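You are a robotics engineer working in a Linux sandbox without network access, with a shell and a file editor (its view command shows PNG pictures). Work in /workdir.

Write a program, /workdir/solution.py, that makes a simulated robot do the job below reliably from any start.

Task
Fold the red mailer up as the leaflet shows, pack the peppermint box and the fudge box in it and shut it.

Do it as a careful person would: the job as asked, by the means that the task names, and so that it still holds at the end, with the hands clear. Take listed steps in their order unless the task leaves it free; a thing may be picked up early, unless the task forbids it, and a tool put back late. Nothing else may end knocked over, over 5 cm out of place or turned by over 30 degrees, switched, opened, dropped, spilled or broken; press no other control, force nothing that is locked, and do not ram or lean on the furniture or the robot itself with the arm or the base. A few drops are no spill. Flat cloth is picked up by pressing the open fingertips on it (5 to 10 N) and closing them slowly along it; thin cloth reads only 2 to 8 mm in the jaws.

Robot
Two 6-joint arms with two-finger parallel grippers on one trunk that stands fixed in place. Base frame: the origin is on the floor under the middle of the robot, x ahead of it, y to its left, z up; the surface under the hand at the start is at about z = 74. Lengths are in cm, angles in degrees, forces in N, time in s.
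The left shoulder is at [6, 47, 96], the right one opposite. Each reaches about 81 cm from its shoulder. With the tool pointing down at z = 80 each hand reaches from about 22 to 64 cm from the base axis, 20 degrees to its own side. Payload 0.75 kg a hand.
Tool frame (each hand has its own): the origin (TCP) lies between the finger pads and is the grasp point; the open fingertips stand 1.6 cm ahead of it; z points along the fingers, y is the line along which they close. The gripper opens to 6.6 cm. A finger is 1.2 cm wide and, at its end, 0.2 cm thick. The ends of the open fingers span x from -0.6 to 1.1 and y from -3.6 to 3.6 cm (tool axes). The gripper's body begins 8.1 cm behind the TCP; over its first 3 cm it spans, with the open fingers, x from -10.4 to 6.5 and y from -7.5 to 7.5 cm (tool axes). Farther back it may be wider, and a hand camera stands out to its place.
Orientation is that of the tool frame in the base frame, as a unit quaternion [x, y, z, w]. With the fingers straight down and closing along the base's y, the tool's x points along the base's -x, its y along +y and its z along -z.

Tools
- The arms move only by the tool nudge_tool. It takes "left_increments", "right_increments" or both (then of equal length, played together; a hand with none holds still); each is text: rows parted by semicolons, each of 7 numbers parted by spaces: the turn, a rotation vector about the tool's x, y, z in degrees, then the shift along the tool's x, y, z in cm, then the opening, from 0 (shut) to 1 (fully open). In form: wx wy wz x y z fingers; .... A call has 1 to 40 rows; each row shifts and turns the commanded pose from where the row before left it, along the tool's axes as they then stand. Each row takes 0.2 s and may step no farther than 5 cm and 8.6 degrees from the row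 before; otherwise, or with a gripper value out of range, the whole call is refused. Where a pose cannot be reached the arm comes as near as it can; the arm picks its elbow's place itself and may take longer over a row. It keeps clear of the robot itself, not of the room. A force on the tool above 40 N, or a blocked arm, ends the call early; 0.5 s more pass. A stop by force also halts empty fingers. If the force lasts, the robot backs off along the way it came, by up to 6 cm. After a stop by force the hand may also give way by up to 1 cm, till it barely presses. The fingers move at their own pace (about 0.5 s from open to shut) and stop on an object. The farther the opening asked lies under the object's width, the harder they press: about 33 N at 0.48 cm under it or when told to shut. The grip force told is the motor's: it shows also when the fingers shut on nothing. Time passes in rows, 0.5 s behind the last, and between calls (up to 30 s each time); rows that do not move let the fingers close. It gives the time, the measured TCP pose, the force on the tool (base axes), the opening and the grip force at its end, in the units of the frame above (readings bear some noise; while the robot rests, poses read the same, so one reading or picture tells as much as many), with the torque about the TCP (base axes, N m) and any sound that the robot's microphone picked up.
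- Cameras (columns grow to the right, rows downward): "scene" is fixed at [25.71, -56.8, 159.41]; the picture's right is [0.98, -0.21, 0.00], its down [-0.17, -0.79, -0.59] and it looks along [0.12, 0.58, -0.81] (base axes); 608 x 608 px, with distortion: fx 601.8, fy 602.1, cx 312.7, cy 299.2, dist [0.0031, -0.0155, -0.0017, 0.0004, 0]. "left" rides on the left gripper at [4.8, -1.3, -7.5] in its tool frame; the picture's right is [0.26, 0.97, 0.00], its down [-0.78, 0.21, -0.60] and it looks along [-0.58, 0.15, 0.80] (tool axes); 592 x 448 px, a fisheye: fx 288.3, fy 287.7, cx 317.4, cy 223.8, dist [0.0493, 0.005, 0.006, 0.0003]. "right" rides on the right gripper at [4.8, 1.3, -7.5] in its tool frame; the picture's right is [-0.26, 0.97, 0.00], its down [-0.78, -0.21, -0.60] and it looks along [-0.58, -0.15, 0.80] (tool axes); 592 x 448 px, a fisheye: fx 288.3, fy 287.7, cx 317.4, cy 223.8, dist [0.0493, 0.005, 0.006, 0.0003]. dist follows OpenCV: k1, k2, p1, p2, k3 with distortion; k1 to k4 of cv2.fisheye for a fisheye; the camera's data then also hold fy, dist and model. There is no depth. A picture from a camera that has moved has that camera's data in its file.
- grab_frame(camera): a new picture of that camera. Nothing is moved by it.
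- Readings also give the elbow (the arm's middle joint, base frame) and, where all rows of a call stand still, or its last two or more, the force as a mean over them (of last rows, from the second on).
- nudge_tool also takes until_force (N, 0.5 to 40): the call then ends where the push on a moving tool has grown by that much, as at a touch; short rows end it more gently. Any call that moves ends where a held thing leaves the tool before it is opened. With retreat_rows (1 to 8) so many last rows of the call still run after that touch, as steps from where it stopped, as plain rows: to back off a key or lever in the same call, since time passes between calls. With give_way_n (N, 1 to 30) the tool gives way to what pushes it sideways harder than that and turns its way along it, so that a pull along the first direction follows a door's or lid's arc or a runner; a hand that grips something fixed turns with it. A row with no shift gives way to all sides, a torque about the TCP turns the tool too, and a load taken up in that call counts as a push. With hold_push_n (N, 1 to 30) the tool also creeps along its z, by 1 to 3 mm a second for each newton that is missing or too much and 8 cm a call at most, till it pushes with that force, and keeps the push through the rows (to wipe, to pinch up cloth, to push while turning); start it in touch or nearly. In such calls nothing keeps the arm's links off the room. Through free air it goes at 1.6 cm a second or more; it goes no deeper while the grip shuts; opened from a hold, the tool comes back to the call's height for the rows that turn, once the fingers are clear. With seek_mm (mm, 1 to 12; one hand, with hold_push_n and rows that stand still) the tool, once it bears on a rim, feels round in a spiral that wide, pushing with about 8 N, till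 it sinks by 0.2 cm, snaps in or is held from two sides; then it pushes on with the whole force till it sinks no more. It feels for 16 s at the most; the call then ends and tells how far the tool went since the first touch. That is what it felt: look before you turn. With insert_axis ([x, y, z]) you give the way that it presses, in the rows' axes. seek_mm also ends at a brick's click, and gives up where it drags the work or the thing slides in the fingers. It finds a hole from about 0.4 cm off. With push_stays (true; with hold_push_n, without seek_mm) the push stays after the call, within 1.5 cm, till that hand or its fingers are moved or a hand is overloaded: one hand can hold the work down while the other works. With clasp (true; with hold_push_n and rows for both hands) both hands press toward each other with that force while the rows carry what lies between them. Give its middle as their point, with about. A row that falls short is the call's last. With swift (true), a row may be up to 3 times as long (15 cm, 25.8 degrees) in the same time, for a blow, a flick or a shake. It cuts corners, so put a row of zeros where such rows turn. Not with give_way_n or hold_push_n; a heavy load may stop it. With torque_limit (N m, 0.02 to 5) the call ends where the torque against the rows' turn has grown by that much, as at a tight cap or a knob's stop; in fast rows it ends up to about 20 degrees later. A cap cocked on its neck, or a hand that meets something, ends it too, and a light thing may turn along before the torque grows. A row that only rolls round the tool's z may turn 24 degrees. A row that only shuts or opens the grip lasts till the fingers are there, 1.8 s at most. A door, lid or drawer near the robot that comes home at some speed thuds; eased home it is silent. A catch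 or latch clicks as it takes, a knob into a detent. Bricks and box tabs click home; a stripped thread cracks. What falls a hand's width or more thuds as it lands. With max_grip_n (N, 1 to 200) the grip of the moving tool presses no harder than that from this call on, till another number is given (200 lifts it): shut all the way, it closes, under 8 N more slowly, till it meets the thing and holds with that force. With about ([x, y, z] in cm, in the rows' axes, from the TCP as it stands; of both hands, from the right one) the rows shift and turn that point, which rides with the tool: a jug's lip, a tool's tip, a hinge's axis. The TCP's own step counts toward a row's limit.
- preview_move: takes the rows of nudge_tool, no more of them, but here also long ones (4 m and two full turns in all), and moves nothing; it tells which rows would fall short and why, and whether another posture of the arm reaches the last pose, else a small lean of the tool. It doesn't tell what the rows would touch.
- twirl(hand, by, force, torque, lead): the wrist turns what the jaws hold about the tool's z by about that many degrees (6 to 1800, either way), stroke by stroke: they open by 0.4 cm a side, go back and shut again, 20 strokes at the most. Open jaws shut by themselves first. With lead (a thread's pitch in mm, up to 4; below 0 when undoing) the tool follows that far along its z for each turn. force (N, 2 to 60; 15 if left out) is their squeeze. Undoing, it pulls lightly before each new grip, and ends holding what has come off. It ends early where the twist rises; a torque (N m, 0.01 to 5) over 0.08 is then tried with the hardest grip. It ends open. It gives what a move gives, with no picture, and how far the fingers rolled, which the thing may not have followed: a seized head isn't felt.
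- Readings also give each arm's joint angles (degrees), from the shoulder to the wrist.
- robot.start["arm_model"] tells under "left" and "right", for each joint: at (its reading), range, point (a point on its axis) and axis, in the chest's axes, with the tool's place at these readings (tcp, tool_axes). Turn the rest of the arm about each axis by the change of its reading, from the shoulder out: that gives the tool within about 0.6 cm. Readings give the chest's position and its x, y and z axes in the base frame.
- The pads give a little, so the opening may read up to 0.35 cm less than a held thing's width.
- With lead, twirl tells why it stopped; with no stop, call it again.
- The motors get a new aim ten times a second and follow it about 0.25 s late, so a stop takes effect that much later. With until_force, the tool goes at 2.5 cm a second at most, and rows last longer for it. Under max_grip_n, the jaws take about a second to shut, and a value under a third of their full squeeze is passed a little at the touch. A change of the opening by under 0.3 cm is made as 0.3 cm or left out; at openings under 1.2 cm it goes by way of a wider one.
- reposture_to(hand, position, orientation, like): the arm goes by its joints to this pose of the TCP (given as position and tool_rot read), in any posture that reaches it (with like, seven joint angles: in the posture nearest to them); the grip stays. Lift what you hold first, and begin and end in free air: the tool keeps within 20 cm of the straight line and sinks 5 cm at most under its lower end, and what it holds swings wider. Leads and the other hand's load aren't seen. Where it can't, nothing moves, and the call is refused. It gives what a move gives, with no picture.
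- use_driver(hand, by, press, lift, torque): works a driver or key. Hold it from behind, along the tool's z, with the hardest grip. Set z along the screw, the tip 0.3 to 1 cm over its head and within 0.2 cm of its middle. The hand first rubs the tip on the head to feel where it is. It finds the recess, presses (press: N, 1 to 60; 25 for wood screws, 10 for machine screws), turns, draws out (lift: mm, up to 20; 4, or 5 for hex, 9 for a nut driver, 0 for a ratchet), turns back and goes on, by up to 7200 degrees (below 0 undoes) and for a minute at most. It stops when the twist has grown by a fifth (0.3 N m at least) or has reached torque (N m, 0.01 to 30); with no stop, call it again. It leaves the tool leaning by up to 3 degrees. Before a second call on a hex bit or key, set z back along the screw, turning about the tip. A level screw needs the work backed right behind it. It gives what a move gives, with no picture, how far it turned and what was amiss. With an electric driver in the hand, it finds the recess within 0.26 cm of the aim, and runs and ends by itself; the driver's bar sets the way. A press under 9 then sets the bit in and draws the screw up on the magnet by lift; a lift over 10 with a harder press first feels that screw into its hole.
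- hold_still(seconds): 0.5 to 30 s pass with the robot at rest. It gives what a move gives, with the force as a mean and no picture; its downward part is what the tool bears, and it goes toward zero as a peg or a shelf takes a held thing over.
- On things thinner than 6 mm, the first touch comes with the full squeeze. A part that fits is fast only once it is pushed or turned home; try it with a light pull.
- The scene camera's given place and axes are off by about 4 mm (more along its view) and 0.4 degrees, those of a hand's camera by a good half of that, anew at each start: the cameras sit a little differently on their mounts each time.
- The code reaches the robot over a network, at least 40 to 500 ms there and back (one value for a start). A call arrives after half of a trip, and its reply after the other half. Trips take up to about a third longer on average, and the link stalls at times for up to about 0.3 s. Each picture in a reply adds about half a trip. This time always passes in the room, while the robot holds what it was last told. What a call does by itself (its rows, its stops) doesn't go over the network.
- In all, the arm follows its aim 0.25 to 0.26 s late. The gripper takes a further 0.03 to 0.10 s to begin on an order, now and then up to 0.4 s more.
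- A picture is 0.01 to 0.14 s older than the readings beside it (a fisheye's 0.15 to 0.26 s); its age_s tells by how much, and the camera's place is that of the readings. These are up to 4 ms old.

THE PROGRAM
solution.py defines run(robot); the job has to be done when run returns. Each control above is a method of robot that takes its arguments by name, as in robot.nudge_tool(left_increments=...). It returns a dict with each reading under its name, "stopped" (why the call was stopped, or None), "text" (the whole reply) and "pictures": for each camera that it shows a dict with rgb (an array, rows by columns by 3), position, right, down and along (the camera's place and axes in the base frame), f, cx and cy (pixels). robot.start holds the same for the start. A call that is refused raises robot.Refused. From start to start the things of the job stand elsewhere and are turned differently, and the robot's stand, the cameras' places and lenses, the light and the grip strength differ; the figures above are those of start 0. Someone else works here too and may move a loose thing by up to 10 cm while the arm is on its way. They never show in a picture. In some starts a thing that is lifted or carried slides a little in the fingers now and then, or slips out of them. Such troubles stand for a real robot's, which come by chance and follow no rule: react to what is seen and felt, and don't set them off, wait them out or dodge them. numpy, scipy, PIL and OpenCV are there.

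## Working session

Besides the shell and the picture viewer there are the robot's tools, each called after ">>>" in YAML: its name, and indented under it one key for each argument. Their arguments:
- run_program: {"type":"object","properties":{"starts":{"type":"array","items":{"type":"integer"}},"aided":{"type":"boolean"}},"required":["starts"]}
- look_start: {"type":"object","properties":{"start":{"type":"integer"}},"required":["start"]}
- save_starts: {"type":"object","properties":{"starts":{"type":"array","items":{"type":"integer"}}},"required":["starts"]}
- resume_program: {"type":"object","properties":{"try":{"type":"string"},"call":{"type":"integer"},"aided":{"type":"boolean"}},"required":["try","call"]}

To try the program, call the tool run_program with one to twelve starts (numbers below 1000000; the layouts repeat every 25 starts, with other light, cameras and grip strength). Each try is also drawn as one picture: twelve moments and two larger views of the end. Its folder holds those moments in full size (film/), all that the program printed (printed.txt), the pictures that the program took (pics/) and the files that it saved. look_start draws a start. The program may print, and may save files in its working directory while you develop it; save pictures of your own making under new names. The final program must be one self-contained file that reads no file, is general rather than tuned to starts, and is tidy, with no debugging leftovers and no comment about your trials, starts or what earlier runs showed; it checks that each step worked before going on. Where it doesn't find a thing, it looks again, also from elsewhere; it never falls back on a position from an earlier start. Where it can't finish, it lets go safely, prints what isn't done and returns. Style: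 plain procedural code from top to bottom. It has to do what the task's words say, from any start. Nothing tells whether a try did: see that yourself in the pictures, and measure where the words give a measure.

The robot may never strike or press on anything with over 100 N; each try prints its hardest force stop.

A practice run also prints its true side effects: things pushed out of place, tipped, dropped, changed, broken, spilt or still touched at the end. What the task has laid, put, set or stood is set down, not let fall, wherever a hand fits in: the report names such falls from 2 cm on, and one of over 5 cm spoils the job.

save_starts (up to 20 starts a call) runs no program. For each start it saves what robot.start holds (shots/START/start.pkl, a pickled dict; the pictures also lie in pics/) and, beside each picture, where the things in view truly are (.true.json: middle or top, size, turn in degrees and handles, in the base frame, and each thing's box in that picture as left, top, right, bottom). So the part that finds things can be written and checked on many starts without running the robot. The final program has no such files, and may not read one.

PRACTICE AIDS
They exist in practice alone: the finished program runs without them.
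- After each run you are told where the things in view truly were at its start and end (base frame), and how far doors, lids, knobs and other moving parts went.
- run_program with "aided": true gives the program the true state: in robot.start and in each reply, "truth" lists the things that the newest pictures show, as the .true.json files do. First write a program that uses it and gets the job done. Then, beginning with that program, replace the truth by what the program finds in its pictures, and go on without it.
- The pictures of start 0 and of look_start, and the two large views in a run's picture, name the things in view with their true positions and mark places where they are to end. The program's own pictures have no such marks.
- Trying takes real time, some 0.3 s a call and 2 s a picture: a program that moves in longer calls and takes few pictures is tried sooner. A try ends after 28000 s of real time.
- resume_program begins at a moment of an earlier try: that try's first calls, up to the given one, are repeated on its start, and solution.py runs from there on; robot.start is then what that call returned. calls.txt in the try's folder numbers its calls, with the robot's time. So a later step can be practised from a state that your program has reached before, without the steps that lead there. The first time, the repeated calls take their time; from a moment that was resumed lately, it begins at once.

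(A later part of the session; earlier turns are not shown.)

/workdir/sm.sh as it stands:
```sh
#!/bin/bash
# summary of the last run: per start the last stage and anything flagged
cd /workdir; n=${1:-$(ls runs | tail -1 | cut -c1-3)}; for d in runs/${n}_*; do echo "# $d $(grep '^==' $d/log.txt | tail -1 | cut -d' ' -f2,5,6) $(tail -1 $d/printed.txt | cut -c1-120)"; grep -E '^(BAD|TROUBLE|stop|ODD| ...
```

>>> run_program:
  starts: [7,0,3,8,13,22,11,16]
  aided: true

```text
start 7: the program ran to its end; ended at 365 s after 193 calls; force stops 0; side effects: none; picture: runs/061_start7/film.png
truly, at the start (base frame, cm): red mailer middle [35.3, -4.2, 74.1], turned -81.0 degrees; peppermint box middle [45.3, 26.8, 74.8], turned -57.0 degrees; red mailer inside top [35.7, -4.2, 74.3], turned -81.0 degrees; fudge box middle [53.4, -30.3, 74.9], turned 10.0 degrees; red mailer right wall top middle [38.0, -20.5, 74.1], turned to 0.0 degrees (shut 90.0, open 0.0); red mailer right inner wall middle [38.6, -23.9, 74.1], turned to 0.0 degrees (shut 90.0, open 0.0); red mailer right outer wall middle [37.4, -17.1, 74.1], turned to -0.0 degrees (shut 90.0, open 0.0); red mailer right front ear middle [28.7, -17.5, 74.1], turned to -0.0 degrees (shut 90.0, open 0.0); red mailer right back ear middle [45.8, -14.7, 74.1], turned to 0.0 degrees (shut 90.0, open 0.0); red mailer left front ear middle [24.8, 6.2, 74.1], turned to -0.0 degrees (shut 90.0, open 0.0); red mailer left wall top middle [32.6, 12.0, 74.1], turned to 0.0 degrees (shut 90.0, open 0.0); red mailer left outer wall middle [33.2, 8.6, 74.1], turned to -0.0 degrees (shut 90.0, open 0.0); red mailer left inner wall middle [32.0, 15.4, 74.1], turned to 0.0 degrees (shut 90.0, open 0.0);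 red mailer front wall middle [26.6, -5.7, 74.1], turned to 0.0 degrees (shut 90.0, open 0.0); red mailer left back ear middle [41.9, 9.0, 74.1], turned to 0.0 degrees (shut 90.0, open 0.0); red mailer back wall middle [44.0, -2.8, 74.1], turned to -0.0 degrees (shut 90.0, open 0.0)
truly, at the end (base frame, cm): red mailer middle [32.8, -4.3, 74.2], turned -90.0 degrees; peppermint box middle [49.1, 41.1, 74.8], turned 99.0 degrees; red mailer inside top [33.2, -4.3, 74.3], turned -90.0 degrees; fudge box middle [48.8, -42.3, 74.9], turned 100.0 degrees; red mailer left back ear middle [41.5, 4.7, 76.6], turned to 102.0 degrees (shut 90.0, open 0.0); red mailer right back ear middle [41.5, -13.3, 76.6], turned to 102.2 degrees (shut 90.0, open 0.0); red mailer back wall middle [41.6, -4.3, 74.1], turned to 0.0 degrees (shut 90.0, open 0.0); red mailer right wall top middle [32.8, -20.8, 74.2], turned to 0.0 degrees (shut 90.0, open 0.0); red mailer right outer wall middle [32.8, -17.3, 74.2], turned to 0.0 degrees (shut 90.0, open 0.0); red mailer right inner wall middle [32.8, -24.2, 74.2], turned to -0.0 degrees (shut 90.0, open 0.0); red mailer lid middle [50.2, -4.3, 74.2], turned to 0.0 degrees (shut 90.0, open 0.0); red mailer right lid wing middle [50.3, -15.3, 74.2], turned to 0.1 degrees (shut 90.0, open 0.0); red mailer left outer wall middle [32.8, 8.7, 74.2], turned to 0.1 degrees (shut 90.0, open 0.0); red mailer left lid wing middle [50.3, 6.7, 74.2], turned to 0.2 degrees (shut 90.0, open 0.0); red mailer left wall top middle [32.8, 12.2, 74.2], turned to -0.0 degrees (shut 90.0, open 0.0); red mailer right front ear middle [24.2, -16.3, 74.2], turned to 0.0 degrees (shut 90.0, open 0.0)
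truly, parts that move: red mailer right wall top turns from 90 (shut) to 0 (open) degrees: 0 at the start, 0 to 0 on the way, 0 at the end; red mailer right inner wall turns from 90 (shut) to 0 (open) degrees: 0 at the start, 0 to 0 on the way, -0 at the end; red mailer right outer wall turns from 90 (shut) to 0 (open) degrees: -0 at the start, -0 to -0 on the way, 0 at the end; red mailer right front ear turns from 90 (shut) to 0 (open) degrees: -0 at the start, -0 to -0 on the way, 0 at the end; red mailer right back ear turns from 90 (shut) to 0 (open) degrees: 0 at the start, -0.2 to 172 on the way, 102.2 at the end; red mailer left front ear turns from 90 (shut) to 0 (open) degrees: -0 at the start, -0 to -0 on the way, 0 at the end; red mailer left wall top turns from 90 (shut) to 0 (open) degrees: 0 at the start, 0 to 0 on the way, -0 at the end; red mailer left outer wall turns from 90 (shut) to 0 (open) degrees: -0 at the start, -0 to 0.1 on the way, 0.1 at the end

start 0: the program ran to its end; ended at 288 s after 154 calls; force stops 0; side effects: none; picture: runs/061_start0/film.png
truly, at the start (base frame, cm): red mailer middle [31.7, -3.4, 74.1], turned -98.0 degrees; peppermint box middle [57.1, 24.1, 74.8], turned 10.0 degrees; red mailer inside top [32.1, -3.4, 74.3], turned -98.0 degrees; fudge box middle [39.4, -33.9, 74.9], turned 30.0 degrees; red mailer right outer wall middle [29.8, -16.2, 74.1], turned to -0.0 degrees (shut 90.0, open 0.0); red mailer right wall top middle [29.3, -19.7, 74.1], turned to 0.0 degrees (shut 90.0, open 0.0); red mailer right back ear middle [38.5, -16.5, 74.1], turned to 0.0 degrees (shut 90.0, open 0.0); red mailer right inner wall middle [28.8, -23.1, 74.1], turned to 0.0 degrees (shut 90.0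, open 0.0); red mailer right front ear middle [21.4, -14.0, 74.1], turned to -0.0 degrees (shut 90.0, open 0.0); red mailer back wall middle [40.4, -4.6, 74.1], turned to -0.0 degrees (shut 90.0, open 0.0); red mailer left front ear middle [24.8, 9.7, 74.1], turned to -0.0 degrees (shut 90.0, open 0.0); red mailer left outer wall middle [33.5, 9.5, 74.1], turned to -0.0 degrees (shut 90.0, open 0.0); red mailer front wall middle [23.0, -2.1, 74.1], turned to 0.0 degrees (shut 90.0, open 0.0); red mailer right lid wing middle [47.4, -16.8, 74.1], turned to 0.0 degrees (shut 90.0, open 0.0); red mailer left wall top middle [34.0, 12.9, 74.1], turned to 0.0 degrees (shut 90.0, open 0.0); red mailer left inner wall middle [34.5, 16.3, 74.1], turned to 0.0 degrees (shut 90.0, open 0.0)
truly, at the end (base frame, cm): red mailer middle [31.5, -3.7, 74.2], turned -95.0 degrees; peppermint box middle [57.1, 24.1, 74.8], turned 10.0 degrees; red mailer inside top [31.9, -3.7, 74.3], turned -95.0 degrees; fudge box middle [48.5, -42.1, 74.9], turned 82.0 degrees; red mailer right back ear middle [39.3, -13.4, 76.6], turned to 102.2 degrees (shut 90.0, open 0.0); red mailer left back ear middle [40.9, 4.5, 76.6], turned to 102.0 degrees (shut 90.0, open 0.0); red mailer back wall middle [40.3, -4.5, 74.1], turned to 0.0 degrees (shut 90.0, open 0.0); red mailer right wall top middle [30.0, -20.1, 74.2], turned to -0.0 degrees (shut 90.0, open 0.0); red mailer right outer wall middle [30.3, -16.6, 74.2], turned to 0.0 degrees (shut 90.0, open 0.0); red mailer right inner wall middle [29.7, -23.5, 74.2], turned to -0.0 degrees (shut 90.0, open 0.0); red mailer right lid wing middle [47.9, -16.2, 74.2], turned to 0.1 degrees (shut 90.0, open 0.0); red mailer lid middle [48.9, -5.2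, 74.2], turned to 0.0 degrees (shut 90.0, open 0.0); red mailer left lid wing middle [49.9, 5.7, 74.2], turned to 0.1 degrees (shut 90.0, open 0.0); red mailer left outer wall middle [32.7, 9.3, 74.2], turned to 0.0 degrees (shut 90.0, open 0.0); red mailer left wall top middle [33.0, 12.7, 74.2], turned to -0.0 degrees (shut 90.0, open 0.0); red mailer right front ear middle [21.8, -14.8, 74.2], turned to 0.0 degrees (shut 90.0, open 0.0)
truly, parts that move: red mailer right outer wall turns from 90 (shut) to 0 (open) degrees: -0 at the start, -0 to 0.2 on the way, 0 at the end; red mailer right wall top turns from 90 (shut) to 0 (open) degrees: 0 at the start, 0 to 0 on the way, -0 at the end; red mailer right back ear turns from 90 (shut) to 0 (open) degrees: 0 at the start, -0.1 to 172 on the way, 102.2 at the end; red mailer right inner wall turns from 90 (shut) to 0 (open) degrees: 0 at the start, 0 to 0 on the way, -0 at the end; red mailer right front ear turns from 90 (shut) to 0 (open) degrees: -0 at the start, -0 to -0 on the way, 0 at the end; red mailer back wall turns from 90 (shut) to 0 (open) degrees: -0 at the start, -0 to -0 on the way, 0 at the end; red mailer left front ear turns from 90 (shut) to 0 (open) degrees: -0 at the start, -0 to -0 on the way, -0 at the end; red mailer left outer wall turns from 90 (shut) to 0 (open) degrees: -0 at the start, -0 to -0 on the way, 0 at the end

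start 3: the program ran to its end; ended at 730 s after 449 calls; force stops 0; side effects: post box right side is still touched; post box right inner is still touched; picture: runs/061_start3/film.png
truly, at the start (base frame, cm): red mailer middle [34.1, 1.4, 74.1], turned -66.0 degrees; peppermint box middle [46.4, 27.3, 74.8], turned 42.0 degrees; red mailer inside top [34.5, 1.5, 74.3], turned -66.0 degrees; fudge box middle [35.1, -32.0, 74.9], turned -132.0 degrees; red mailer left outer wall middle [28.8, 13.2, 74.1], turned to -0.0 degrees (shut 90.0, open 0.0); red mailer left back ear middle [37.1, 15.9, 74.1], turned to 0.0 degrees (shut 90.0, open 0.0); red mailer left wall top middle [27.3, 16.4, 74.1], turned to 0.0 degrees (shut 90.0, open 0.0); red mailer left inner wall middle [25.9, 19.5, 74.1], turned to 0.0 degrees (shut 90.0, open 0.0); red mailer left front ear middle [21.3, 8.7, 74.1], turned to -0.0 degrees (shut 90.0, open 0.0); red mailer back wall middle [42.2, 5.0, 74.1], turned to -0.0 degrees (shut 90.0, open 0.0); red mailer right front ear middle [31.2, -13.1, 74.1], turned to -0.0 degrees (shut 90.0, open 0.0); red mailer left lid wing middle [45.5, 18.6, 74.1], turned to 0.0 degrees (shut 90.0, open 0.0); red mailer right outer wall middle [39.5, -10.5, 74.1], turned to -0.0 degrees (shut 90.0, open 0.0); red mailer right wall top middle [40.9, -13.6, 74.1], turned to 0.0 degrees (shut 90.0, open 0.0); red mailer front wall middle [26.1, -2.2, 74.1], turned to 0.0 degrees (shut 90.0, open 0.0); red mailer right inner wall middle [42.3, -16.8, 74.1], turned to 0.0 degrees (shut 90.0, open 0.0)
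truly, at the end (base frame, cm): red mailer middle [38.4, -1.3, 74.1], turned -98.0 degrees; peppermint box middle [48.4, 42.5, 74.8], turned -66.0 degrees; red mailer inside top [38.8, -1.3, 74.3], turned -98.0 degrees; fudge box middle [49.1, -41.2, 74.9], turned -66.0 degrees; red mailer right inner wall middle [37.1, -10.4, 77.3], turned to 90.1 degrees (shut 90.0, open 0.0); red mailer right outer wall middle [37.0, -11.0, 77.3], turned to 90.0 degrees (shut 90.0, open 0.0); red mailer right wall top middle [37.1, -10.6, 80.4], turned to 90.3 degrees (shut 90.0, open 0.0); red mailer right front ear middle [34.0, -10.3, 77.1], turned to 89.6 degrees (shut 90.0, open 0.0); red mailer right back ear middle [40.2, -11.1, 77.2], turned to 89.6 degrees (shut 90.0, open 0.0); red mailer right lid wing middle [42.6, -13.0, 86.0], turned to 0.1 degrees (shut 90.0, open 0.0); red mailer front wall middle [32.8, -0.5, 77.3], turned to 90.5 degrees (shut 90.0, open 0.0); red mailer left inner wall middle [40.5, 14.4, 82.2], turned to 1.4 degrees (shut 90.0, open 0.0); red mailer back wall middle [44.0, -2.0, 77.3], turned to 89.4 degrees (shut 90.0, open 0.0); red mailer lid middle [44.1, -2.0, 85.9], turned to -0.2 degrees (shut 90.0, open 0.0); red mailer left lid wing middle [45.6, 8.9, 86.0], turned to 0.3 degrees (shut 90.0, open 0.0); red mailer left wall top middle [40.3, 12.7, 79.3], turned to 7.9 degrees (shut 90.0, open 0.0)
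truly, parts that move: red mailer left outer wall turns from 90 (shut) to 0 (open) degrees: -0 at the start, -0 to 90.6 on the way, 50.1 at the end; red mailer left back ear turns from 90 (shut) to 0 (open) degrees: 0 at the start, -0.1 to 172 on the way, 87.7 at the end; red mailer left wall top turns from 90 (shut) to 0 (open) degrees: 0 at the start, -0.2 to 19.2 on the way, 7.9 at the end; red mailer left inner wall turns from 90 (shut) to 0 (open) degrees: 0 at the start, -0.1 to 12.7 on the way, 1.4 at the end; red mailer left front ear turns from 90 (shut) to 0 (open) degrees: -0 at the start, -15.2 to 172 on the way, 100.6 at the end; red mailer back wall turns from 90 (shut) to 0 (open) degrees: -0 at the start, -0 to 92.4 on the way, 89.4 at the end; red mailer right front ear turns from 90 (shut) to 0 (open) degrees: -0 at the start, -15.2 to 172 on the way, 89.6 at the end; red mailer left lid wing turns from 90 (shut) to 0 (open) degrees: 0 at the start, 0 to 0.4 on the way, 0.3 at the end

start 8: the program ran to its end; ended at 345 s after 180 calls; force stops 0; side effects: none; picture: runs/061_start8/film.png
truly, at the start (base frame, cm): red mailer middle [33.4, -6.8, 74.1], turned -93.0 degrees; peppermint box middle [28.7, 28.8, 74.8], turned -50.0 degrees; red mailer inside top [33.8, -6.8, 74.3], turned -93.0 degrees; fudge box middle [24.2, -44.9, 74.9], turned -22.0 degrees; red mailer left outer wall middle [34.1, 6.2, 74.1], turned to -0.0 degrees (shut 90.0, open 0.0); red mailer left wall top middle [34.3, 9.7, 74.1], turned to 0.0 degrees (shut 90.0, open 0.0); red mailer left inner wall middle [34.5, 13.1, 74.1], turned to 0.0 degrees (shut 90.0, open 0.0); red mailer left back ear middle [42.7, 4.7, 74.1], turned to 0.0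 degrees (shut 90.0, open 0.0); red mailer left front ear middle [25.4, 5.7, 74.1], turned to -0.0 degrees (shut 90.0, open 0.0); red mailer back wall middle [42.2, -7.3, 74.1], turned to -0.0 degrees (shut 90.0, open 0.0); red mailer front wall middle [24.6, -6.3, 74.1], turned to 0.0 degrees (shut 90.0, open 0.0); red mailer left lid wing middle [51.5, 3.2, 74.1], turned to 0.0 degrees (shut 90.0, open 0.0); red mailer right wall top middle [32.4, -23.2, 74.1], turned to 0.0 degrees (shut 90.0, open 0.0); red mailer right inner wall middle [32.2, -26.6, 74.1], turned to 0.0 degrees (shut 90.0, open 0.0); red mailer right outer wall middle [32.6, -19.7, 74.1], turned to -0.0 degrees (shut 90.0, open 0.0); red mailer right back ear middle [41.4, -19.2, 74.1], turned to 0.0 degrees (shut 90.0, open 0.0)
truly, at the end (base frame, cm): red mailer middle [32.1, -4.9, 74.2], turned -92.0 degrees; peppermint box middle [48.8, 41.2, 74.8], turned -93.0 degrees; red mailer inside top [32.5, -4.9, 74.3], turned -92.0 degrees; fudge box middle [48.2, -42.4, 74.9], turned 87.0 degrees; red mailer left back ear middle [41.0, 3.8, 76.6], turned to 102.3 degrees (shut 90.0, open 0.0); red mailer right back ear middle [40.4, -14.1, 76.6], turned to 102.4 degrees (shut 90.0, open 0.0); red mailer back wall middle [40.9, -5.2, 74.1], turned to 0.0 degrees (shut 90.0, open 0.0); red mailer right wall top middle [31.5, -21.3, 74.2], turned to -0.0 degrees (shut 90.0, open 0.0); red mailer right outer wall middle [31.6, -17.9, 74.2], turned to 0.1 degrees (shut 90.0, open 0.0); red mailer right inner wall middle [31.4, -24.8, 74.2], turned to -0.0 degrees (shut 90.0, open 0.0); red mailer lid middle [49.5, -5.4, 74.2], turned to 0.0 degrees (shut 90.0, open 0.0); red mailer right lid wing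 middle [49.2, -16.5, 74.2], turned to 0.2 degrees (shut 90.0, open 0.0); red mailer left lid wing middle [49.9, 5.6, 74.2], turned to 0.1 degrees (shut 90.0, open 0.0); red mailer left outer wall middle [32.5, 8.1, 74.2], turned to 0.0 degrees (shut 90.0, open 0.0); red mailer left wall top middle [32.6, 11.6, 74.2], turned to -0.0 degrees (shut 90.0, open 0.0); red mailer front wall middle [23.3, -4.6, 74.2], turned to -0.0 degrees (shut 90.0, open 0.0)
truly, parts that move: red mailer left outer wall turns from 90 (shut) to 0 (open) degrees: -0 at the start, -0 to -0 on the way, 0 at the end; red mailer left wall top turns from 90 (shut) to 0 (open) degrees: 0 at the start, 0 to 0 on the way, -0 at the end; red mailer left inner wall turns from 90 (shut) to 0 (open) degrees: 0 at the start, 0 to 0 on the way, -0 at the end; red mailer left back ear turns from 90 (shut) to 0 (open) degrees: 0 at the start, -0.1 to 172 on the way, 102.3 at the end; red mailer left front ear turns from 90 (shut) to 0 (open) degrees: -0 at the start, -0 to -0 on the way, 0 at the end; red mailer back wall turns from 90 (shut) to 0 (open) degrees: -0 at the start, -0 to 0.1 on the way, 0 at the end; red mailer front wall turns from 90 (shut) to 0 (open) degrees: 0 at the start, 0 to 0 on the way, -0 at the end; red mailer left lid wing turns from 90 (shut) to 0 (open) degrees: 0 at the start, 0 to 0.1 on the way, 0.1 at the end

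start 13: the program ran to its end; ended at 623 s after 367 calls; force stops 0; side effects: post box left back ear is still touched; picture: runs/061_start13/film.png
truly, at the start (base frame, cm): red mailer middle [30.1, 7.6, 74.1], turned -51.0 degrees; peppermint box middle [34.8, 46.8, 74.8], turned -135.0 degrees; red mailer inside top [30.4, 7.9, 74.3], turned -51.0 degrees; fudge box middle [29.4, -29.9, 74.9], turned -11.0 degrees; red mailer left lid wing middle [36.8, 27.2, 74.1], turned to 0.0 degrees (shut 90.0, open 0.0); red mailer left back ear middle [29.4, 22.4, 74.1], turned to 0.0 degrees (shut 90.0, open 0.0); red mailer lid middle [43.7, 18.6, 74.1], turned to -0.0 degrees (shut 90.0, open 0.0); red mailer tuck flap middle [50.2, 23.7, 74.1], turned to -0.0 degrees (shut 90.0, open 0.0); red mailer back wall middle [37.0, 13.2, 74.1], turned to -0.0 degrees (shut 90.0, open 0.0); red mailer left outer wall middle [22.0, 17.8, 74.1], turned to -0.0 degrees (shut 90.0, open 0.0); red mailer right front ear middle [30.9, -7.1, 74.1], turned to -0.0 degrees (shut 90.0, open 0.0); red mailer left wall top middle [19.8, 20.5, 74.1], turned to 0.0 degrees (shut 90.0, open 0.0); red mailer front wall middle [23.3, 2.1, 74.1], turned to 0.0 degrees (shut 90.0, open 0.0); red mailer left inner wall middle [17.6, 23.2, 74.1], turned to 0.0 degrees (shut 90.0, open 0.0); red mailer right outer wall middle [38.3, -2.5, 74.1], turned to -0.0 degrees (shut 90.0, open 0.0); red mailer right wall top middle [40.4, -5.2, 74.1], turned to 0.0 degrees (shut 90.0, open 0.0)
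truly, at the end (base frame, cm): red mailer middle [36.1, 2.4, 74.1], turned -77.0 degrees; peppermint box middle [34.8, 46.8, 74.8], turned -135.0 degrees; red mailer inside top [36.5, 2.5, 74.3], turned -77.0 degrees; fudge box middle [47.1, -42.3, 74.9], turned 128.0 degrees; red mailer left back ear middle [37.0, 12.4, 77.1], turned to 88.7 degrees (shut 90.0, open 0.0); red mailer right inner wall middle [38.4, -8.0, 80.2], turned to 65.5 degrees (shut 90.0, open 0.0); red mailer left outer wall middle [33.2, 15.1, 74.2], turned to 0.1 degrees (shut 90.0, open 0.0); red mailer right lid wing middle [43.7, -7.2, 86.0], turned to 0.1 degrees (shut 90.0, open 0.0); red mailer right wall top middle [39.1, -11.1, 79.3], turned to 53.3 degrees (shut 90.0, open 0.0); red mailer left wall top middle [32.5, 18.5, 74.2], turned to 0.9 degrees (shut 90.0, open 0.0); red mailer left lid wing middle [38.9, 14.3, 86.0], turned to 0.2 degrees (shut 90.0, open 0.0); red mailer left front ear middle [27.7, 12.8, 77.2], turned to -1.0 degrees (shut 90.0, open 0.0); red mailer right back ear middle [41.2, -6.2, 77.1], turned to 89.3 degrees (shut 90.0, open 0.0); red mailer right outer wall middle [38.7, -9.2, 76.6], turned to 50.0 degrees (shut 90.0, open 0.0); red mailer back wall middle [41.5, 3.6, 77.3], turned to 91.3 degrees (shut 90.0, open 0.0); red mailer lid middle [41.3, 3.6, 85.9], turned to -0.1 degrees (shut 90.0, open 0.0)
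truly, parts that move: red mailer left lid wing turns from 90 (shut) to 0 (open) degrees: 0 at the start, 0 to 0.2 on the way, 0.2 at the end; red mailer left back ear turns from 90 (shut) to 0 (open) degrees: 0 at the start, 0 to 172 on the way, 88.7 at the end; red mailer lid turns from 90 (shut) to 0 (open) degrees: -0 at the start, -0.4 to 2.6 on the way, -0.1 at the end; red mailer tuck flap turns from 90 (shut) to 0 (open) degrees: -0 at the start, -0 to -0 on the way, -0 at the end; red mailer back wall turns from 90 (shut) to 0 (open) degrees: -0 at the start, -0 to 92.4 on the way, 91.3 at the end; red mailer left outer wall turns from 90 (shut) to 0 (open) degrees: -0 at the start, -0 to 2.5 on the way, 0.1 at the end; red mailer right front ear turns from 90 (shut) to 0 (open) degrees: -0 at the start, -12.8 to 172 on the way, 85.7 at the end; red mailer left wall top turns from 90 (shut) to 0 (open) degrees: 0 at the start, 0 to 1 on the way, 0.9 at the end

start 22: the program ran to its end; ended at 370 s after 180 calls; force stops 0; side effects: none; picture: runs/061_start22/film.png
truly, at the start (base frame, cm): red mailer middle [37.0, 1.9, 74.1], turned -124.0 degrees; peppermint box middle [44.7, 35.5, 74.8], turned 37.0 degrees; red mailer inside top [37.4, 1.7, 74.3], turned -124.0 degrees; fudge box middle [35.9, -36.9, 74.9], turned -146.0 degrees; red mailer left front ear middle [36.5, 16.7, 74.1], turned to -0.0 degrees (shut 90.0, open 0.0); red mailer left wall top middle [46.2, 15.6, 74.1], turned to 0.0 degrees (shut 90.0, open 0.0); red mailer left outer wall middle [44.3, 12.7, 74.1], turned to -0.0 degrees (shut 90.0, open 0.0); red mailer left inner wall middle [48.2, 18.4, 74.1], turned to 0.0 degrees (shut 90.0, open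 0.0); red mailer front wall middle [29.8, 6.8, 74.1], turned to 0.0 degrees (shut 90.0, open 0.0); red mailer right wall top middle [27.8, -11.8, 74.1], turned to 0.0 degrees (shut 90.0, open 0.0); red mailer right back ear middle [37.5, -12.9, 74.1], turned to 0.0 degrees (shut 90.0, open 0.0); red mailer right inner wall middle [25.9, -14.6, 74.1], turned to 0.0 degrees (shut 90.0, open 0.0); red mailer right outer wall middle [29.8, -8.9, 74.1], turned to -0.0 degrees (shut 90.0, open 0.0); red mailer left back ear middle [50.9, 7.0, 74.1], turned to 0.0 degrees (shut 90.0, open 0.0); red mailer right lid wing middle [45.4, -17.0, 74.1], turned to 0.0 degrees (shut 90.0, open 0.0); red mailer right front ear middle [23.1, -3.2, 74.1], turned to -0.0 degrees (shut 90.0, open 0.0)
truly, at the end (base frame, cm): red mailer middle [32.0, -3.6, 74.2], turned -95.0 degrees; peppermint box middle [48.7, 41.6, 74.8], turned -124.0 degrees; red mailer inside top [32.4, -3.6, 74.3], turned -95.0 degrees; fudge box middle [48.4, -42.1, 74.9], turned -124.0 degrees; red mailer left back ear middle [41.4, 4.6, 76.6], turned to 102.4 degrees (shut 90.0, open 0.0); red mailer right back ear middle [39.9, -13.2, 76.6], turned to 102.5 degrees (shut 90.0, open 0.0); red mailer back wall middle [40.8, -4.3, 74.1], turned to 0.0 degrees (shut 90.0, open 0.0); red mailer right wall top middle [30.7, -20.0, 74.2], turned to -0.0 degrees (shut 90.0, open 0.0); red mailer right outer wall middle [31.0, -16.5, 74.2], turned to 0.0 degrees (shut 90.0, open 0.0); red mailer right inner wall middle [30.4, -23.4, 74.2], turned to -0.0 degrees (shut 90.0, open 0.0); red mailer lid middle [49.4, -5.0, 74.2], turned to 0.0 degrees (shut 90.0, open 0.0); red mailer right lid wing middle [48.5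, -16.0, 74.2], turned to 0.1 degrees (shut 90.0, open 0.0); red mailer left lid wing middle [50.4, 6.0, 74.2], turned to 0.2 degrees (shut 90.0, open 0.0); red mailer left outer wall middle [33.1, 9.4, 74.2], turned to 0.1 degrees (shut 90.0, open 0.0); red mailer left wall top middle [33.4, 12.9, 74.2], turned to -0.0 degrees (shut 90.0, open 0.0); red mailer right front ear middle [22.4, -14.8, 74.2], turned to 0.0 degrees (shut 90.0, open 0.0)
truly, parts that move: red mailer left front ear turns from 90 (shut) to 0 (open) degrees: -0 at the start, -0 to -0 on the way, -0 at the end; red mailer left wall top turns from 90 (shut) to 0 (open) degrees: 0 at the start, 0 to 0 on the way, -0 at the end; red mailer left outer wall turns from 90 (shut) to 0 (open) degrees: -0 at the start, -0 to 0.1 on the way, 0.1 at the end; red mailer left inner wall turns from 90 (shut) to 0 (open) degrees: 0 at the start, 0 to 0 on the way, -0 at the end; red mailer front wall turns from 90 (shut) to 0 (open) degrees: 0 at the start, 0 to 0 on the way, -0 at the end; red mailer right wall top turns from 90 (shut) to 0 (open) degrees: 0 at the start, 0 to 0 on the way, -0 at the end; red mailer right back ear turns from 90 (shut) to 0 (open) degrees: 0 at the start, -0.1 to 172 on the way, 102.5 at the end; red mailer right inner wall turns from 90 (shut) to 0 (open) degrees: 0 at the start, 0 to 0 on the way, -0 at the end

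start 11: the program ran to its end; ended at 302 s after 167 calls; force stops 0; side effects: none; picture: runs/061_start11/film.png
truly, at the start (base frame, cm): red mailer middle [36.5, -3.1, 74.1], turned -84.0 degrees; peppermint box middle [37.0, 24.2, 74.8], turned -179.0 degrees; red mailer inside top [36.9, -3.1, 74.3], turned -84.0 degrees; fudge box middle [53.1, -33.5, 74.9], turned 152.0 degrees; red mailer right wall top middle [38.2, -19.5, 74.1], turned to 0.0 degrees (shut 90.0, open 0.0); red mailer right inner wall middle [38.5, -22.9, 74.1], turned to 0.0 degrees (shut 90.0, open 0.0); red mailer right outer wall middle [37.8, -16.0, 74.1], turned to -0.0 degrees (shut 90.0, open 0.0); red mailer right front ear middle [29.1, -15.9, 74.1], turned to -0.0 degrees (shut 90.0, open 0.0); red mailer left outer wall middle [35.2, 9.8, 74.1], turned to -0.0 degrees (shut 90.0, open 0.0); red mailer left wall top middle [34.9, 13.3, 74.1], turned to 0.0 degrees (shut 90.0, open 0.0); red mailer left inner wall middle [34.6, 16.7, 74.1], turned to 0.0 degrees (shut 90.0, open 0.0); red mailer right back ear middle [46.4, -14.2, 74.1], turned to 0.0 degrees (shut 90.0, open 0.0); red mailer left front ear middle [26.7, 8.0, 74.1], turned to -0.0 degrees (shut 90.0, open 0.0); red mailer left back ear middle [44.0, 9.7, 74.1], turned to 0.0 degrees (shut 90.0, open 0.0); red mailer front wall middle [27.8, -4.0, 74.1], turned to 0.0 degrees (shut 90.0, open 0.0); red mailer back wall middle [45.3, -2.2, 74.1], turned to -0.0 degrees (shut 90.0, open 0.0)
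truly, at the end (base frame, cm): red mailer middle [32.8, -4.5, 74.2], turned -92.0 degrees; peppermint box middle [49.9, 40.8, 74.8], turned 95.0 degrees; red mailer inside top [33.2, -4.5, 74.3], turned -92.0 degrees; fudge box middle [53.1, -33.5, 74.9], turned 152.0 degrees; red mailer left back ear middle [41.8, 4.1, 76.6], turned to 101.9 degrees (shut 90.0, open 0.0); red mailer right back ear middle [41.1, -13.8, 76.6], turned to 102.1 degrees (shut 90.0, open 0.0); red mailer back wall middle [41.6, -4.8, 74.1], turned to 0.0 degrees (shut 90.0, open 0.0); red mailer right wall top middle [32.2, -21.0, 74.2], turned to -0.0 degrees (shut 90.0, open 0.0); red mailer right outer wall middle [32.3, -17.5, 74.2], turned to 0.0 degrees (shut 90.0, open 0.0); red mailer right inner wall middle [32.1, -24.4, 74.2], turned to -0.0 degrees (shut 90.0, open 0.0); red mailer lid middle [50.2, -5.2, 74.2], turned to 0.0 degrees (shut 90.0, open 0.0); red mailer right lid wing middle [49.9, -16.2, 74.2], turned to 0.2 degrees (shut 90.0, open 0.0); red mailer left outer wall middle [33.2, 8.5, 74.2], turned to 0.1 degrees (shut 90.0, open 0.0); red mailer left lid wing middle [50.6, 5.9, 74.2], turned to 0.1 degrees (shut 90.0, open 0.0); red mailer left wall top middle [33.4, 12.0, 74.2], turned to -0.0 degrees (shut 90.0, open 0.0); red mailer right front ear middle [23.7, -16.2, 74.2], turned to 0.0 degrees (shut 90.0, open 0.0)
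truly, parts that move: red mailer right wall top turns from 90 (shut) to 0 (open) degrees: 0 at the start, 0 to 0 on the way, -0 at the end; red mailer right inner wall turns from 90 (shut) to 0 (open) degrees: 0 at the start, 0 to 0 on the way, -0 at the end; red mailer right outer wall turns from 90 (shut) to 0 (open) degrees: -0 at the start, -0 to 0.3 on the way, 0 at the end; red mailer right front ear turns from 90 (shut) to 0 (open) degrees: -0 at the start, -0 to -0 on the way, 0 at the end; red mailer left outer wall turns from 90 (shut) to 0 (open) degrees: -0 at the start, -0 to 0.1 on the way, 0.1 at the end; red mailer left wall top turns from 90 (shut) to 0 (open) degrees: 0 at the start, 0 to 0 on the way, -0 at the end; red mailer left inner wall turns from 90 (shut) to 0 (open) degrees: 0 at the start, 0 to 0 on the way, -0 at the end; red mailer right back ear turns from 90 (shut) to 0 (open) degrees: 0 at the start, -0.2 to 172 on the way, 102.1 at the end

start 16: the program ran to its end; ended at 229 s after 138 calls; force stops 0; side effects: post box back is still touched; picture: runs/061_start16/film.png
truly, at the start (base frame, cm): red mailer middle [32.5, -5.1, 74.1], turned -118.0 degrees; peppermint box middle [49.8, 25.4, 74.8], turned 111.0 degrees; red mailer inside top [32.9, -5.3, 74.3], turned -118.0 degrees; fudge box middle [46.8, -32.9, 74.9], turned -81.0 degrees; red mailer left front ear middle [30.5, 9.6, 74.1], turned to -0.0 degrees (shut 90.0, open 0.0); red mailer right lid wing middle [42.7, -23.0, 74.1], turned to 0.0 degrees (shut 90.0, open 0.0); red mailer left outer wall middle [38.6, 6.4, 74.1], turned to -0.0 degrees (shut 90.0, open 0.0); red mailer left wall top middle [40.3, 9.5, 74.1], turned to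 0.0 degrees (shut 90.0, open 0.0); red mailer right back ear middle [34.5, -19.7, 74.1], turned to 0.0 degrees (shut 90.0, open 0.0); red mailer left inner wall middle [41.9, 12.5, 74.1], turned to 0.0 degrees (shut 90.0, open 0.0); red mailer front wall middle [24.8, -0.9, 74.1], turned to 0.0 degrees (shut 90.0, open 0.0); red mailer lid middle [47.9, -13.3, 74.1], turned to -0.0 degrees (shut 90.0, open 0.0); red mailer left back ear middle [45.8, 1.4, 74.1], turned to 0.0 degrees (shut 90.0, open 0.0); red mailer right outer wall middle [26.4, -16.5, 74.1], turned to -0.0 degrees (shut 90.0, open 0.0); red mailer back wall middle [40.3, -9.2, 74.1], turned to -0.0 degrees (shut 90.0, open 0.0); red mailer right wall top middle [24.7, -19.6, 74.1], turned to 0.0 degrees (shut 90.0, open 0.0)
truly, at the end (base frame, cm): red mailer middle [31.0, -3.5, 74.2], turned -92.0 degrees; peppermint box middle [47.4, 42.8, 74.8], turned -118.0 degrees; red mailer inside top [31.4, -3.5, 74.3], turned -92.0 degrees; fudge box middle [48.9, -41.2, 74.9], turned -119.0 degrees; red mailer back wall middle [39.8, -3.8, 74.1], turned to 0.0 degrees (shut 90.0, open 0.0); red mailer left back ear middle [40.1, 8.1, 74.7], turned to 12.5 degrees (shut 90.0, open 0.0); red mailer right back ear middle [39.2, -15.8, 74.2], turned to 0.4 degrees (shut 90.0, open 0.0); red mailer left wall top middle [31.6, 13.0, 74.2], turned to -0.0 degrees (shut 90.0, open 0.0); red mailer left outer wall middle [31.5, 9.5, 74.2], turned to 0.0 degrees (shut 90.0, open 0.0); red mailer left inner wall middle [31.7, 16.4, 74.2], turned to -0.0 degrees (shut 90.0, open 0.0); red mailer lid middle [48.4, -4.1, 74.1], turned to 0.0 degrees (shut 90.0, open 0.0); red mailer left lid wing middle [48.9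, 6.9, 74.2], turned to 0.1 degrees (shut 90.0, open 0.0); red mailer right lid wing middle [48.0, -15.1, 74.2], turned to 0.2 degrees (shut 90.0, open 0.0); red mailer right outer wall middle [30.5, -16.5, 74.2], turned to 0.2 degrees (shut 90.0, open 0.0); red mailer right wall top middle [30.4, -19.9, 74.2], turned to -0.0 degrees (shut 90.0, open 0.0); red mailer left front ear middle [22.8, 8.8, 74.2], turned to 0.0 degrees (shut 90.0, open 0.0)
truly, parts that move: red mailer left front ear turns from 90 (shut) to 0 (open) degrees: -0 at the start, -0 to -0 on the way, 0 at the end; red mailer right lid wing turns from 90 (shut) to 0 (open) degrees: 0 at the start, 0 to 0.2 on the way, 0.2 at the end; red mailer left outer wall turns from 90 (shut) to 0 (open) degrees: -0 at the start, -0 to 0.1 on the way, 0 at the end; red mailer left wall top turns from 90 (shut) to 0 (open) degrees: 0 at the start, 0 to 0 on the way, -0 at the end; red mailer right back ear turns from 90 (shut) to 0 (open) degrees: 0 at the start, -0.1 to 0.4 on the way, 0.4 at the end; red mailer left inner wall turns from 90 (shut) to 0 (open) degrees: 0 at the start, 0 to 0 on the way, -0 at the end; red mailer front wall turns from 90 (shut) to 0 (open) degrees: 0 at the start, 0 to 0 on the way, 0 at the end; red mailer lid turns from 90 (shut) to 0 (open) degrees: -0 at the start, -0 to 0.1 on the way, 0 at the end
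```

```bash
cd /workdir && ./sm.sh
```

```text
# runs/061_start0 ear2 154, t=287 
BAD ear1 lbe=102 
BAD ear2 rbe=102 
# runs/061_start11 ear2 167, t=302 
BAD ear1 lbe=102 
BAD ear2 rbe=102 
# runs/061_start13 seat1 367, t=623 
BAD side1 ro=91 
BAD seat1 rt=53 ri=66 
# runs/061_start16 first_drag 109, t=159 
TROUBLE ear1 an edge of the blank would not lift
# runs/061_start22 ear2 180, t=370 
BAD ear1 lbe=103 
BAD ear2 rbe=102 lbe=102 
# runs/061_start3 side2 449, t=730 
BAD side1 ro=90 
ODD 320 {'stopped in row 1 (right hand)': 'the held thing left the tool; the commanded pose is now the measured one'}
stop stopped in row 1 (right hand): the held thing left the tool; the commanded pose is now the measured one ['stopped in row 1 (r
ODD 323 {'stopped in row 3 (right hand)': 'the held thing left the tool; the commanded pose is now the measured one'}
stop stopped in row 3 (right hand): the held thing left the tool; the commanded pose is now the measured one ['stopped in row 3 (r
BAD side2 lo=91 
# runs/061_start7 ear2 193, t=365 
ODD 69 {'stopped in row 13 (right hand)': 'the held thing left the tool; the commanded pose is now the measured one'}
stop stopped in row 13 (right hand): the held thing left the tool; the commanded pose is now the measured one ['stopped in row 13 
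BAD ear1 lbe=102 
BAD ear2 rbe=102 
# runs/061_start8 ear2 180, t=345 
ODD 52 {'stopped in row 5 (left hand)': 'the held thing left the tool; the commanded pose is now the measured one'}
stop stopped in row 5 (left hand): the held thing left the tool; the commanded pose is now the measured one ['stopped in row 5 (le
ODD 63 {'stopped in row 5 (left hand)': 'the held thing left the tool; the commanded pose is now the measured one'}
stop stopped in row 5 (left hand): the held thing left the tool; the commanded pose is now the measured one ['stopped in row 5 (le
BAD ear1 lbe=102 
BAD ear2 rbe=102 lbe=102 
```

```bash
cd /workdir; sed -n '/== survey/,/== sweets/p' runs/061_start7/log.txt | cut -c1-150 | grep -v '^ODD\|^stop' ; echo; sed -n '/== survey/,/== sweets/p' runs/061_start8/log.txt | cut -c1-150| grep -v '^ODD\|^stop'; echo; sed -n '/== first_drag/,$p' runs/061_start16/log.txt | cut -c1-120; grep -h calibrated runs/061_*/log.txt | cut -c1-200
```

```text
== survey done, call 33, t=45 M(0.1,-0.2,0.1,y-0,t0) p(45.3,26.8,0.8,y-57,t0) f(53.4,-30.3,0.9,y10,t0) |l 2.8,15.1,13.7 e0.1,0.2,-0.1 f4 |r -1.7,-13.1
sweets {'peppermint box': array([45.01, 26.96,  2.15]), 'fudge box': array([ 53.4 , -30.28,   0.18])}
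   M(0.1,-0.2,0.1,y-0,t0) p(45.3,26.8,0.8,y-57,t0) f(53.4,-30.3,0.9,y10,t0) 
sight peppermint box 0.04 [45.07 27.05  2.15]
gripped M(0.1,-0.2,0.1,y-0,t0) p(45.0,26.6,0.8,y-57,t0) f(53.4,-30.3,0.9,y10,t0) |l 14.6,28.9,0.3 e-0.2,-0.2,-0.1 f9 w4.73 
parked True M(0.1,-0.2,0.1,y-0,t0) p(49.1,41.1,0.8,y99,t0) f(53.4,-30.3,0.9,y10,t0) |l 20.8,42.9,0.5 e-0.3,-0.3,-0.0 f2 
sight fudge box 0.01 [ 53.47 -30.18   0.18]
gripped M(0.1,-0.2,0.1,y-0,t0) p(49.1,41.1,0.8,y99,t0) f(53.5,-30.5,0.9,y10,t0) |r 13.7,-28.9,0.3 e-0.0,-0.1,-0.1 f10 w5.12 
parked False M(0.1,-0.2,0.1,y-0,t0) p(49.1,41.1,0.8,y99,t0) f(51.1,-35.6,0.9,y53,t0) |r 9.9,-35.1,3.6 e0.1,-0.0,-0.0 f6 
sight fudge box 0.01 [ 51.22 -35.45   0.93]
gripped M(0.1,-0.2,0.1,y-0,t0) p(49.1,41.1,0.8,y99,t0) f(51.2,-35.7,0.9,y53,t0) |r 10.7,-33.6,0.3 e0.0,-0.0,-0.1 f6 w5.12 
parked True M(0.1,-0.2,0.1,y-0,t0) p(49.1,41.1,0.8,y99,t0) f(48.8,-42.3,0.9,y100,t0) |r 7.2,-39.7,0.4 e-0.2,-0.0,-0.1 f1 
== sweets done, call 94, t=153 M(0.1,-0.2,0.1,y-0,t0) |l -0.5,39.7,19.9 e0.3,-0.0,-0.1 f2 |r -12.3,-29.4,20.2 e-0.2,-0.0,0.2 f8 

== survey done, call 33, t=51 M(-0.5,-0.4,0.1,y-0,t0) p(28.7,28.8,0.8,y-50,t0) f(24.2,-44.9,0.9,y-22,t0) |l -0.6,12.7,13.6 e0.0,0.2,0.0 f10 |r 1.6,-15
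sweets {'peppermint box': array([28.77, 29.19,  2.29]), 'fudge box': array([ 24.77, -44.87,   2.76])}
   M(-0.5,-0.4,0.1,y-0,t0) p(28.7,28.8,0.8,y-50,t0) f(24.2,-44.9,0.9,y-22,t0) 
sight peppermint box 0.01 [28.72 29.23  2.29]
gripped M(-0.5,-0.4,0.1,y-0,t0) p(28.7,28.8,0.8,y-50,t0) f(24.2,-44.9,0.9,y-22,t0) |l -7.0,35.5,0.3 e-0.0,0.2,-0.1 f7 w4.71 
sight peppermint box 0.01 [28.83 29.33  2.29]
gripped M(-0.5,-0.4,0.1,y-0,t0) p(28.6,28.9,0.8,y-49,t0) f(24.2,-44.9,0.9,y-22,t0) |l -7.0,35.5,0.3 e-0.2,0.0,-0.1 f8 w4.71 
sight peppermint box 0.02 [28.56 29.39  2.28]
gripped M(-0.5,-0.4,0.1,y-0,t0) p(28.5,29.0,0.8,y-50,t0) f(24.2,-44.9,0.9,y-22,t0) |l -7.1,35.5,0.3 e-0.0,0.1,-0.1 f7 w4.71 
parked True M(-0.5,-0.4,0.1,y-0,t0) p(48.8,41.2,0.8,y-93,t0) f(24.2,-44.9,0.9,y-22,t0) |l 12.4,48.9,0.2 e-0.4,-0.1,-0.3 f4 
sight fudge box 0.01 [ 24.96 -44.67   2.76]
gripped M(-0.5,-0.4,0.1,y-0,t0) p(48.8,41.2,0.8,y-93,t0) f(24.1,-44.9,0.9,y-22,t0) |r -7.2,-38.6,0.3 e-0.0,0.1,-0.1 f4 w5.12 
parked True M(-0.5,-0.4,0.1,y-0,t0) p(48.8,41.2,0.8,y-93,t0) f(48.2,-42.4,0.9,y87,t0) |r 16.6,-34.8,0.3 e-0.1,0.0,-0.2 f8 
== sweets done, call 98, t=161 M(-0.5,-0.4,0.1,y-0,t0) |l -8.3,41.1,20.1 e-0.4,0.1,0.1 f2 |r -4.4,-29.3,20.0 e0.1,-0.4,0.0 f10 

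== first_drag done, call 109, t=159 M(-0.8,0.8,0.1,y1,t0) |l 8.4,13.3,13.8 e-0.2,0.2,-0.2 f7 |r 8.6,-12.8,14.3 e0.0,0.1,
down M(-0.5,1.1,0.2,y1,t0) |l 8.3,11.9,0.5 e-0.0,-0.2,0.3 f8 
closed M(-0.2,0.7,0.2,y-0,t0) |l 8.8,13.4,0.1 e0.5,1.3,-0.1 f20 w2.48 
arc M(-0.2,0.6,0.2,y-0,t0) lbe=23 |l 8.7,13.5,2.1 e-0.1,0.7,-0.6 f11 w1.45 
down M(-0.2,0.6,0.2,y-0,t0) lbe=5 |l 8.3,12.1,0.5 e-0.0,-0.0,0.3 f17 
closed M(-0.2,0.6,0.2,y-0,t0) lbe=5 |l 8.5,12.9,0.2 e0.2,0.8,0.0 f15 w3.36 
arc M(-0.2,0.6,0.2,y-0,t0) lbe=34 |l 8.6,12.6,2.6 e0.0,0.4,-0.2 f10 
desync left [-0.26  0.82  0.05 -0.19 -1.54 -0.01]
down M(-0.2,0.6,0.2,y-0,t0) lbe=12 |l 8.1,12.2,0.5 e-0.2,0.1,0.3 f13 
closed M(-0.1,0.6,0.2,y-0,t0) lbe=6 |l 8.2,12.8,0.2 e-0.1,0.7,0.0 f23 w3.45 
arc M(-0.1,0.6,0.2,y-0,t0) lbe=34 |l 8.2,12.5,2.5 e-0.0,0.4,-0.2 f13 w2.40 
TROUBLE ear1 an edge of the blank would not lift
calibrated [260, 298, 141, 128, 106, 73, 186, 203, 172, 179, 99, 123, 166, 203, 334] 0.29968641943731805 [32.1  -2.99 -8.07] [array([-0.16, -0.09,  0.26, -1.26, -0.61,  0.73]), array([-0.88, -0.5 ,  0
calibrated [276, 268, 140, 149, 100, 115, 219, 179, 188, 164, 132, 124, 158, 175, 405] 0.3770266927135618 [36.21 -2.7   6.43] [array([ 0.68,  0.24,  0.13, -5.25,  3.03,  4.94]), array([ 0.3 , -0.21,  
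calibrated [249, 236, 165, 141, 98, 80, 172, 154, 163, 177, 151, 139, 178, 117, 359] 0.34272159041866096 [30.67  7.89 39.6 ] [array([ 0.37,  0.01, -0.17, -4.08,  0.92,  1.03]), array([ 1.76,  0.49,  0
calibrated [245, 263, 155, 123, 106, 178, 189, 172, 136, 146, 126, 179, 193, 287] 0.3529787068560645 [ 33.21  -5.82 -28.81] [array([-0.4 , -0.34,  0.15,  4.25, -4.47,  3.41]), array([-0.6 ,  0.21, -0.
calibrated [242, 264, 156, 184, 82, 92, 196, 173, 170, 167, 139, 148, 177, 208, 232] 0.26696161407635666 [ 37.45   2.13 -33.75] [array([ 0.73,  0.03, -0.16, -3.53, -0.19,  0.39]), array([-0.13, -0.18,
calibrated [278, 248, 142, 137, 77, 91, 181, 189, 165, 170, 118, 155, 230, 143, 214] 0.29287174189899023 [34.14  0.74 23.91] [array([-0.43, -0.15, -0.33,  3.49, -0.94, -1.01]), array([-0.01,  0.08,  0
calibrated [282, 248, 139, 152, 95, 100, 212, 194, 176, 158, 124, 133, 199, 186, 252] 0.3378766101429072 [35.21 -4.04  9.38] [array([ 0.32, -0.09,  0.01, -2.03,  1.11,  1.74]), array([ 0.29, -0.23, -0
calibrated [259, 261, 122, 146, 82, 104, 178, 183, 180, 190, 104, 91, 164, 152, 234] 0.35107970642685526 [33.94 -6.38 -2.74] [array([ 0.1 , -0.19,  0.17, -2.49,  0.25,  0.26]), array([-0.15, -0.38,  0
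```

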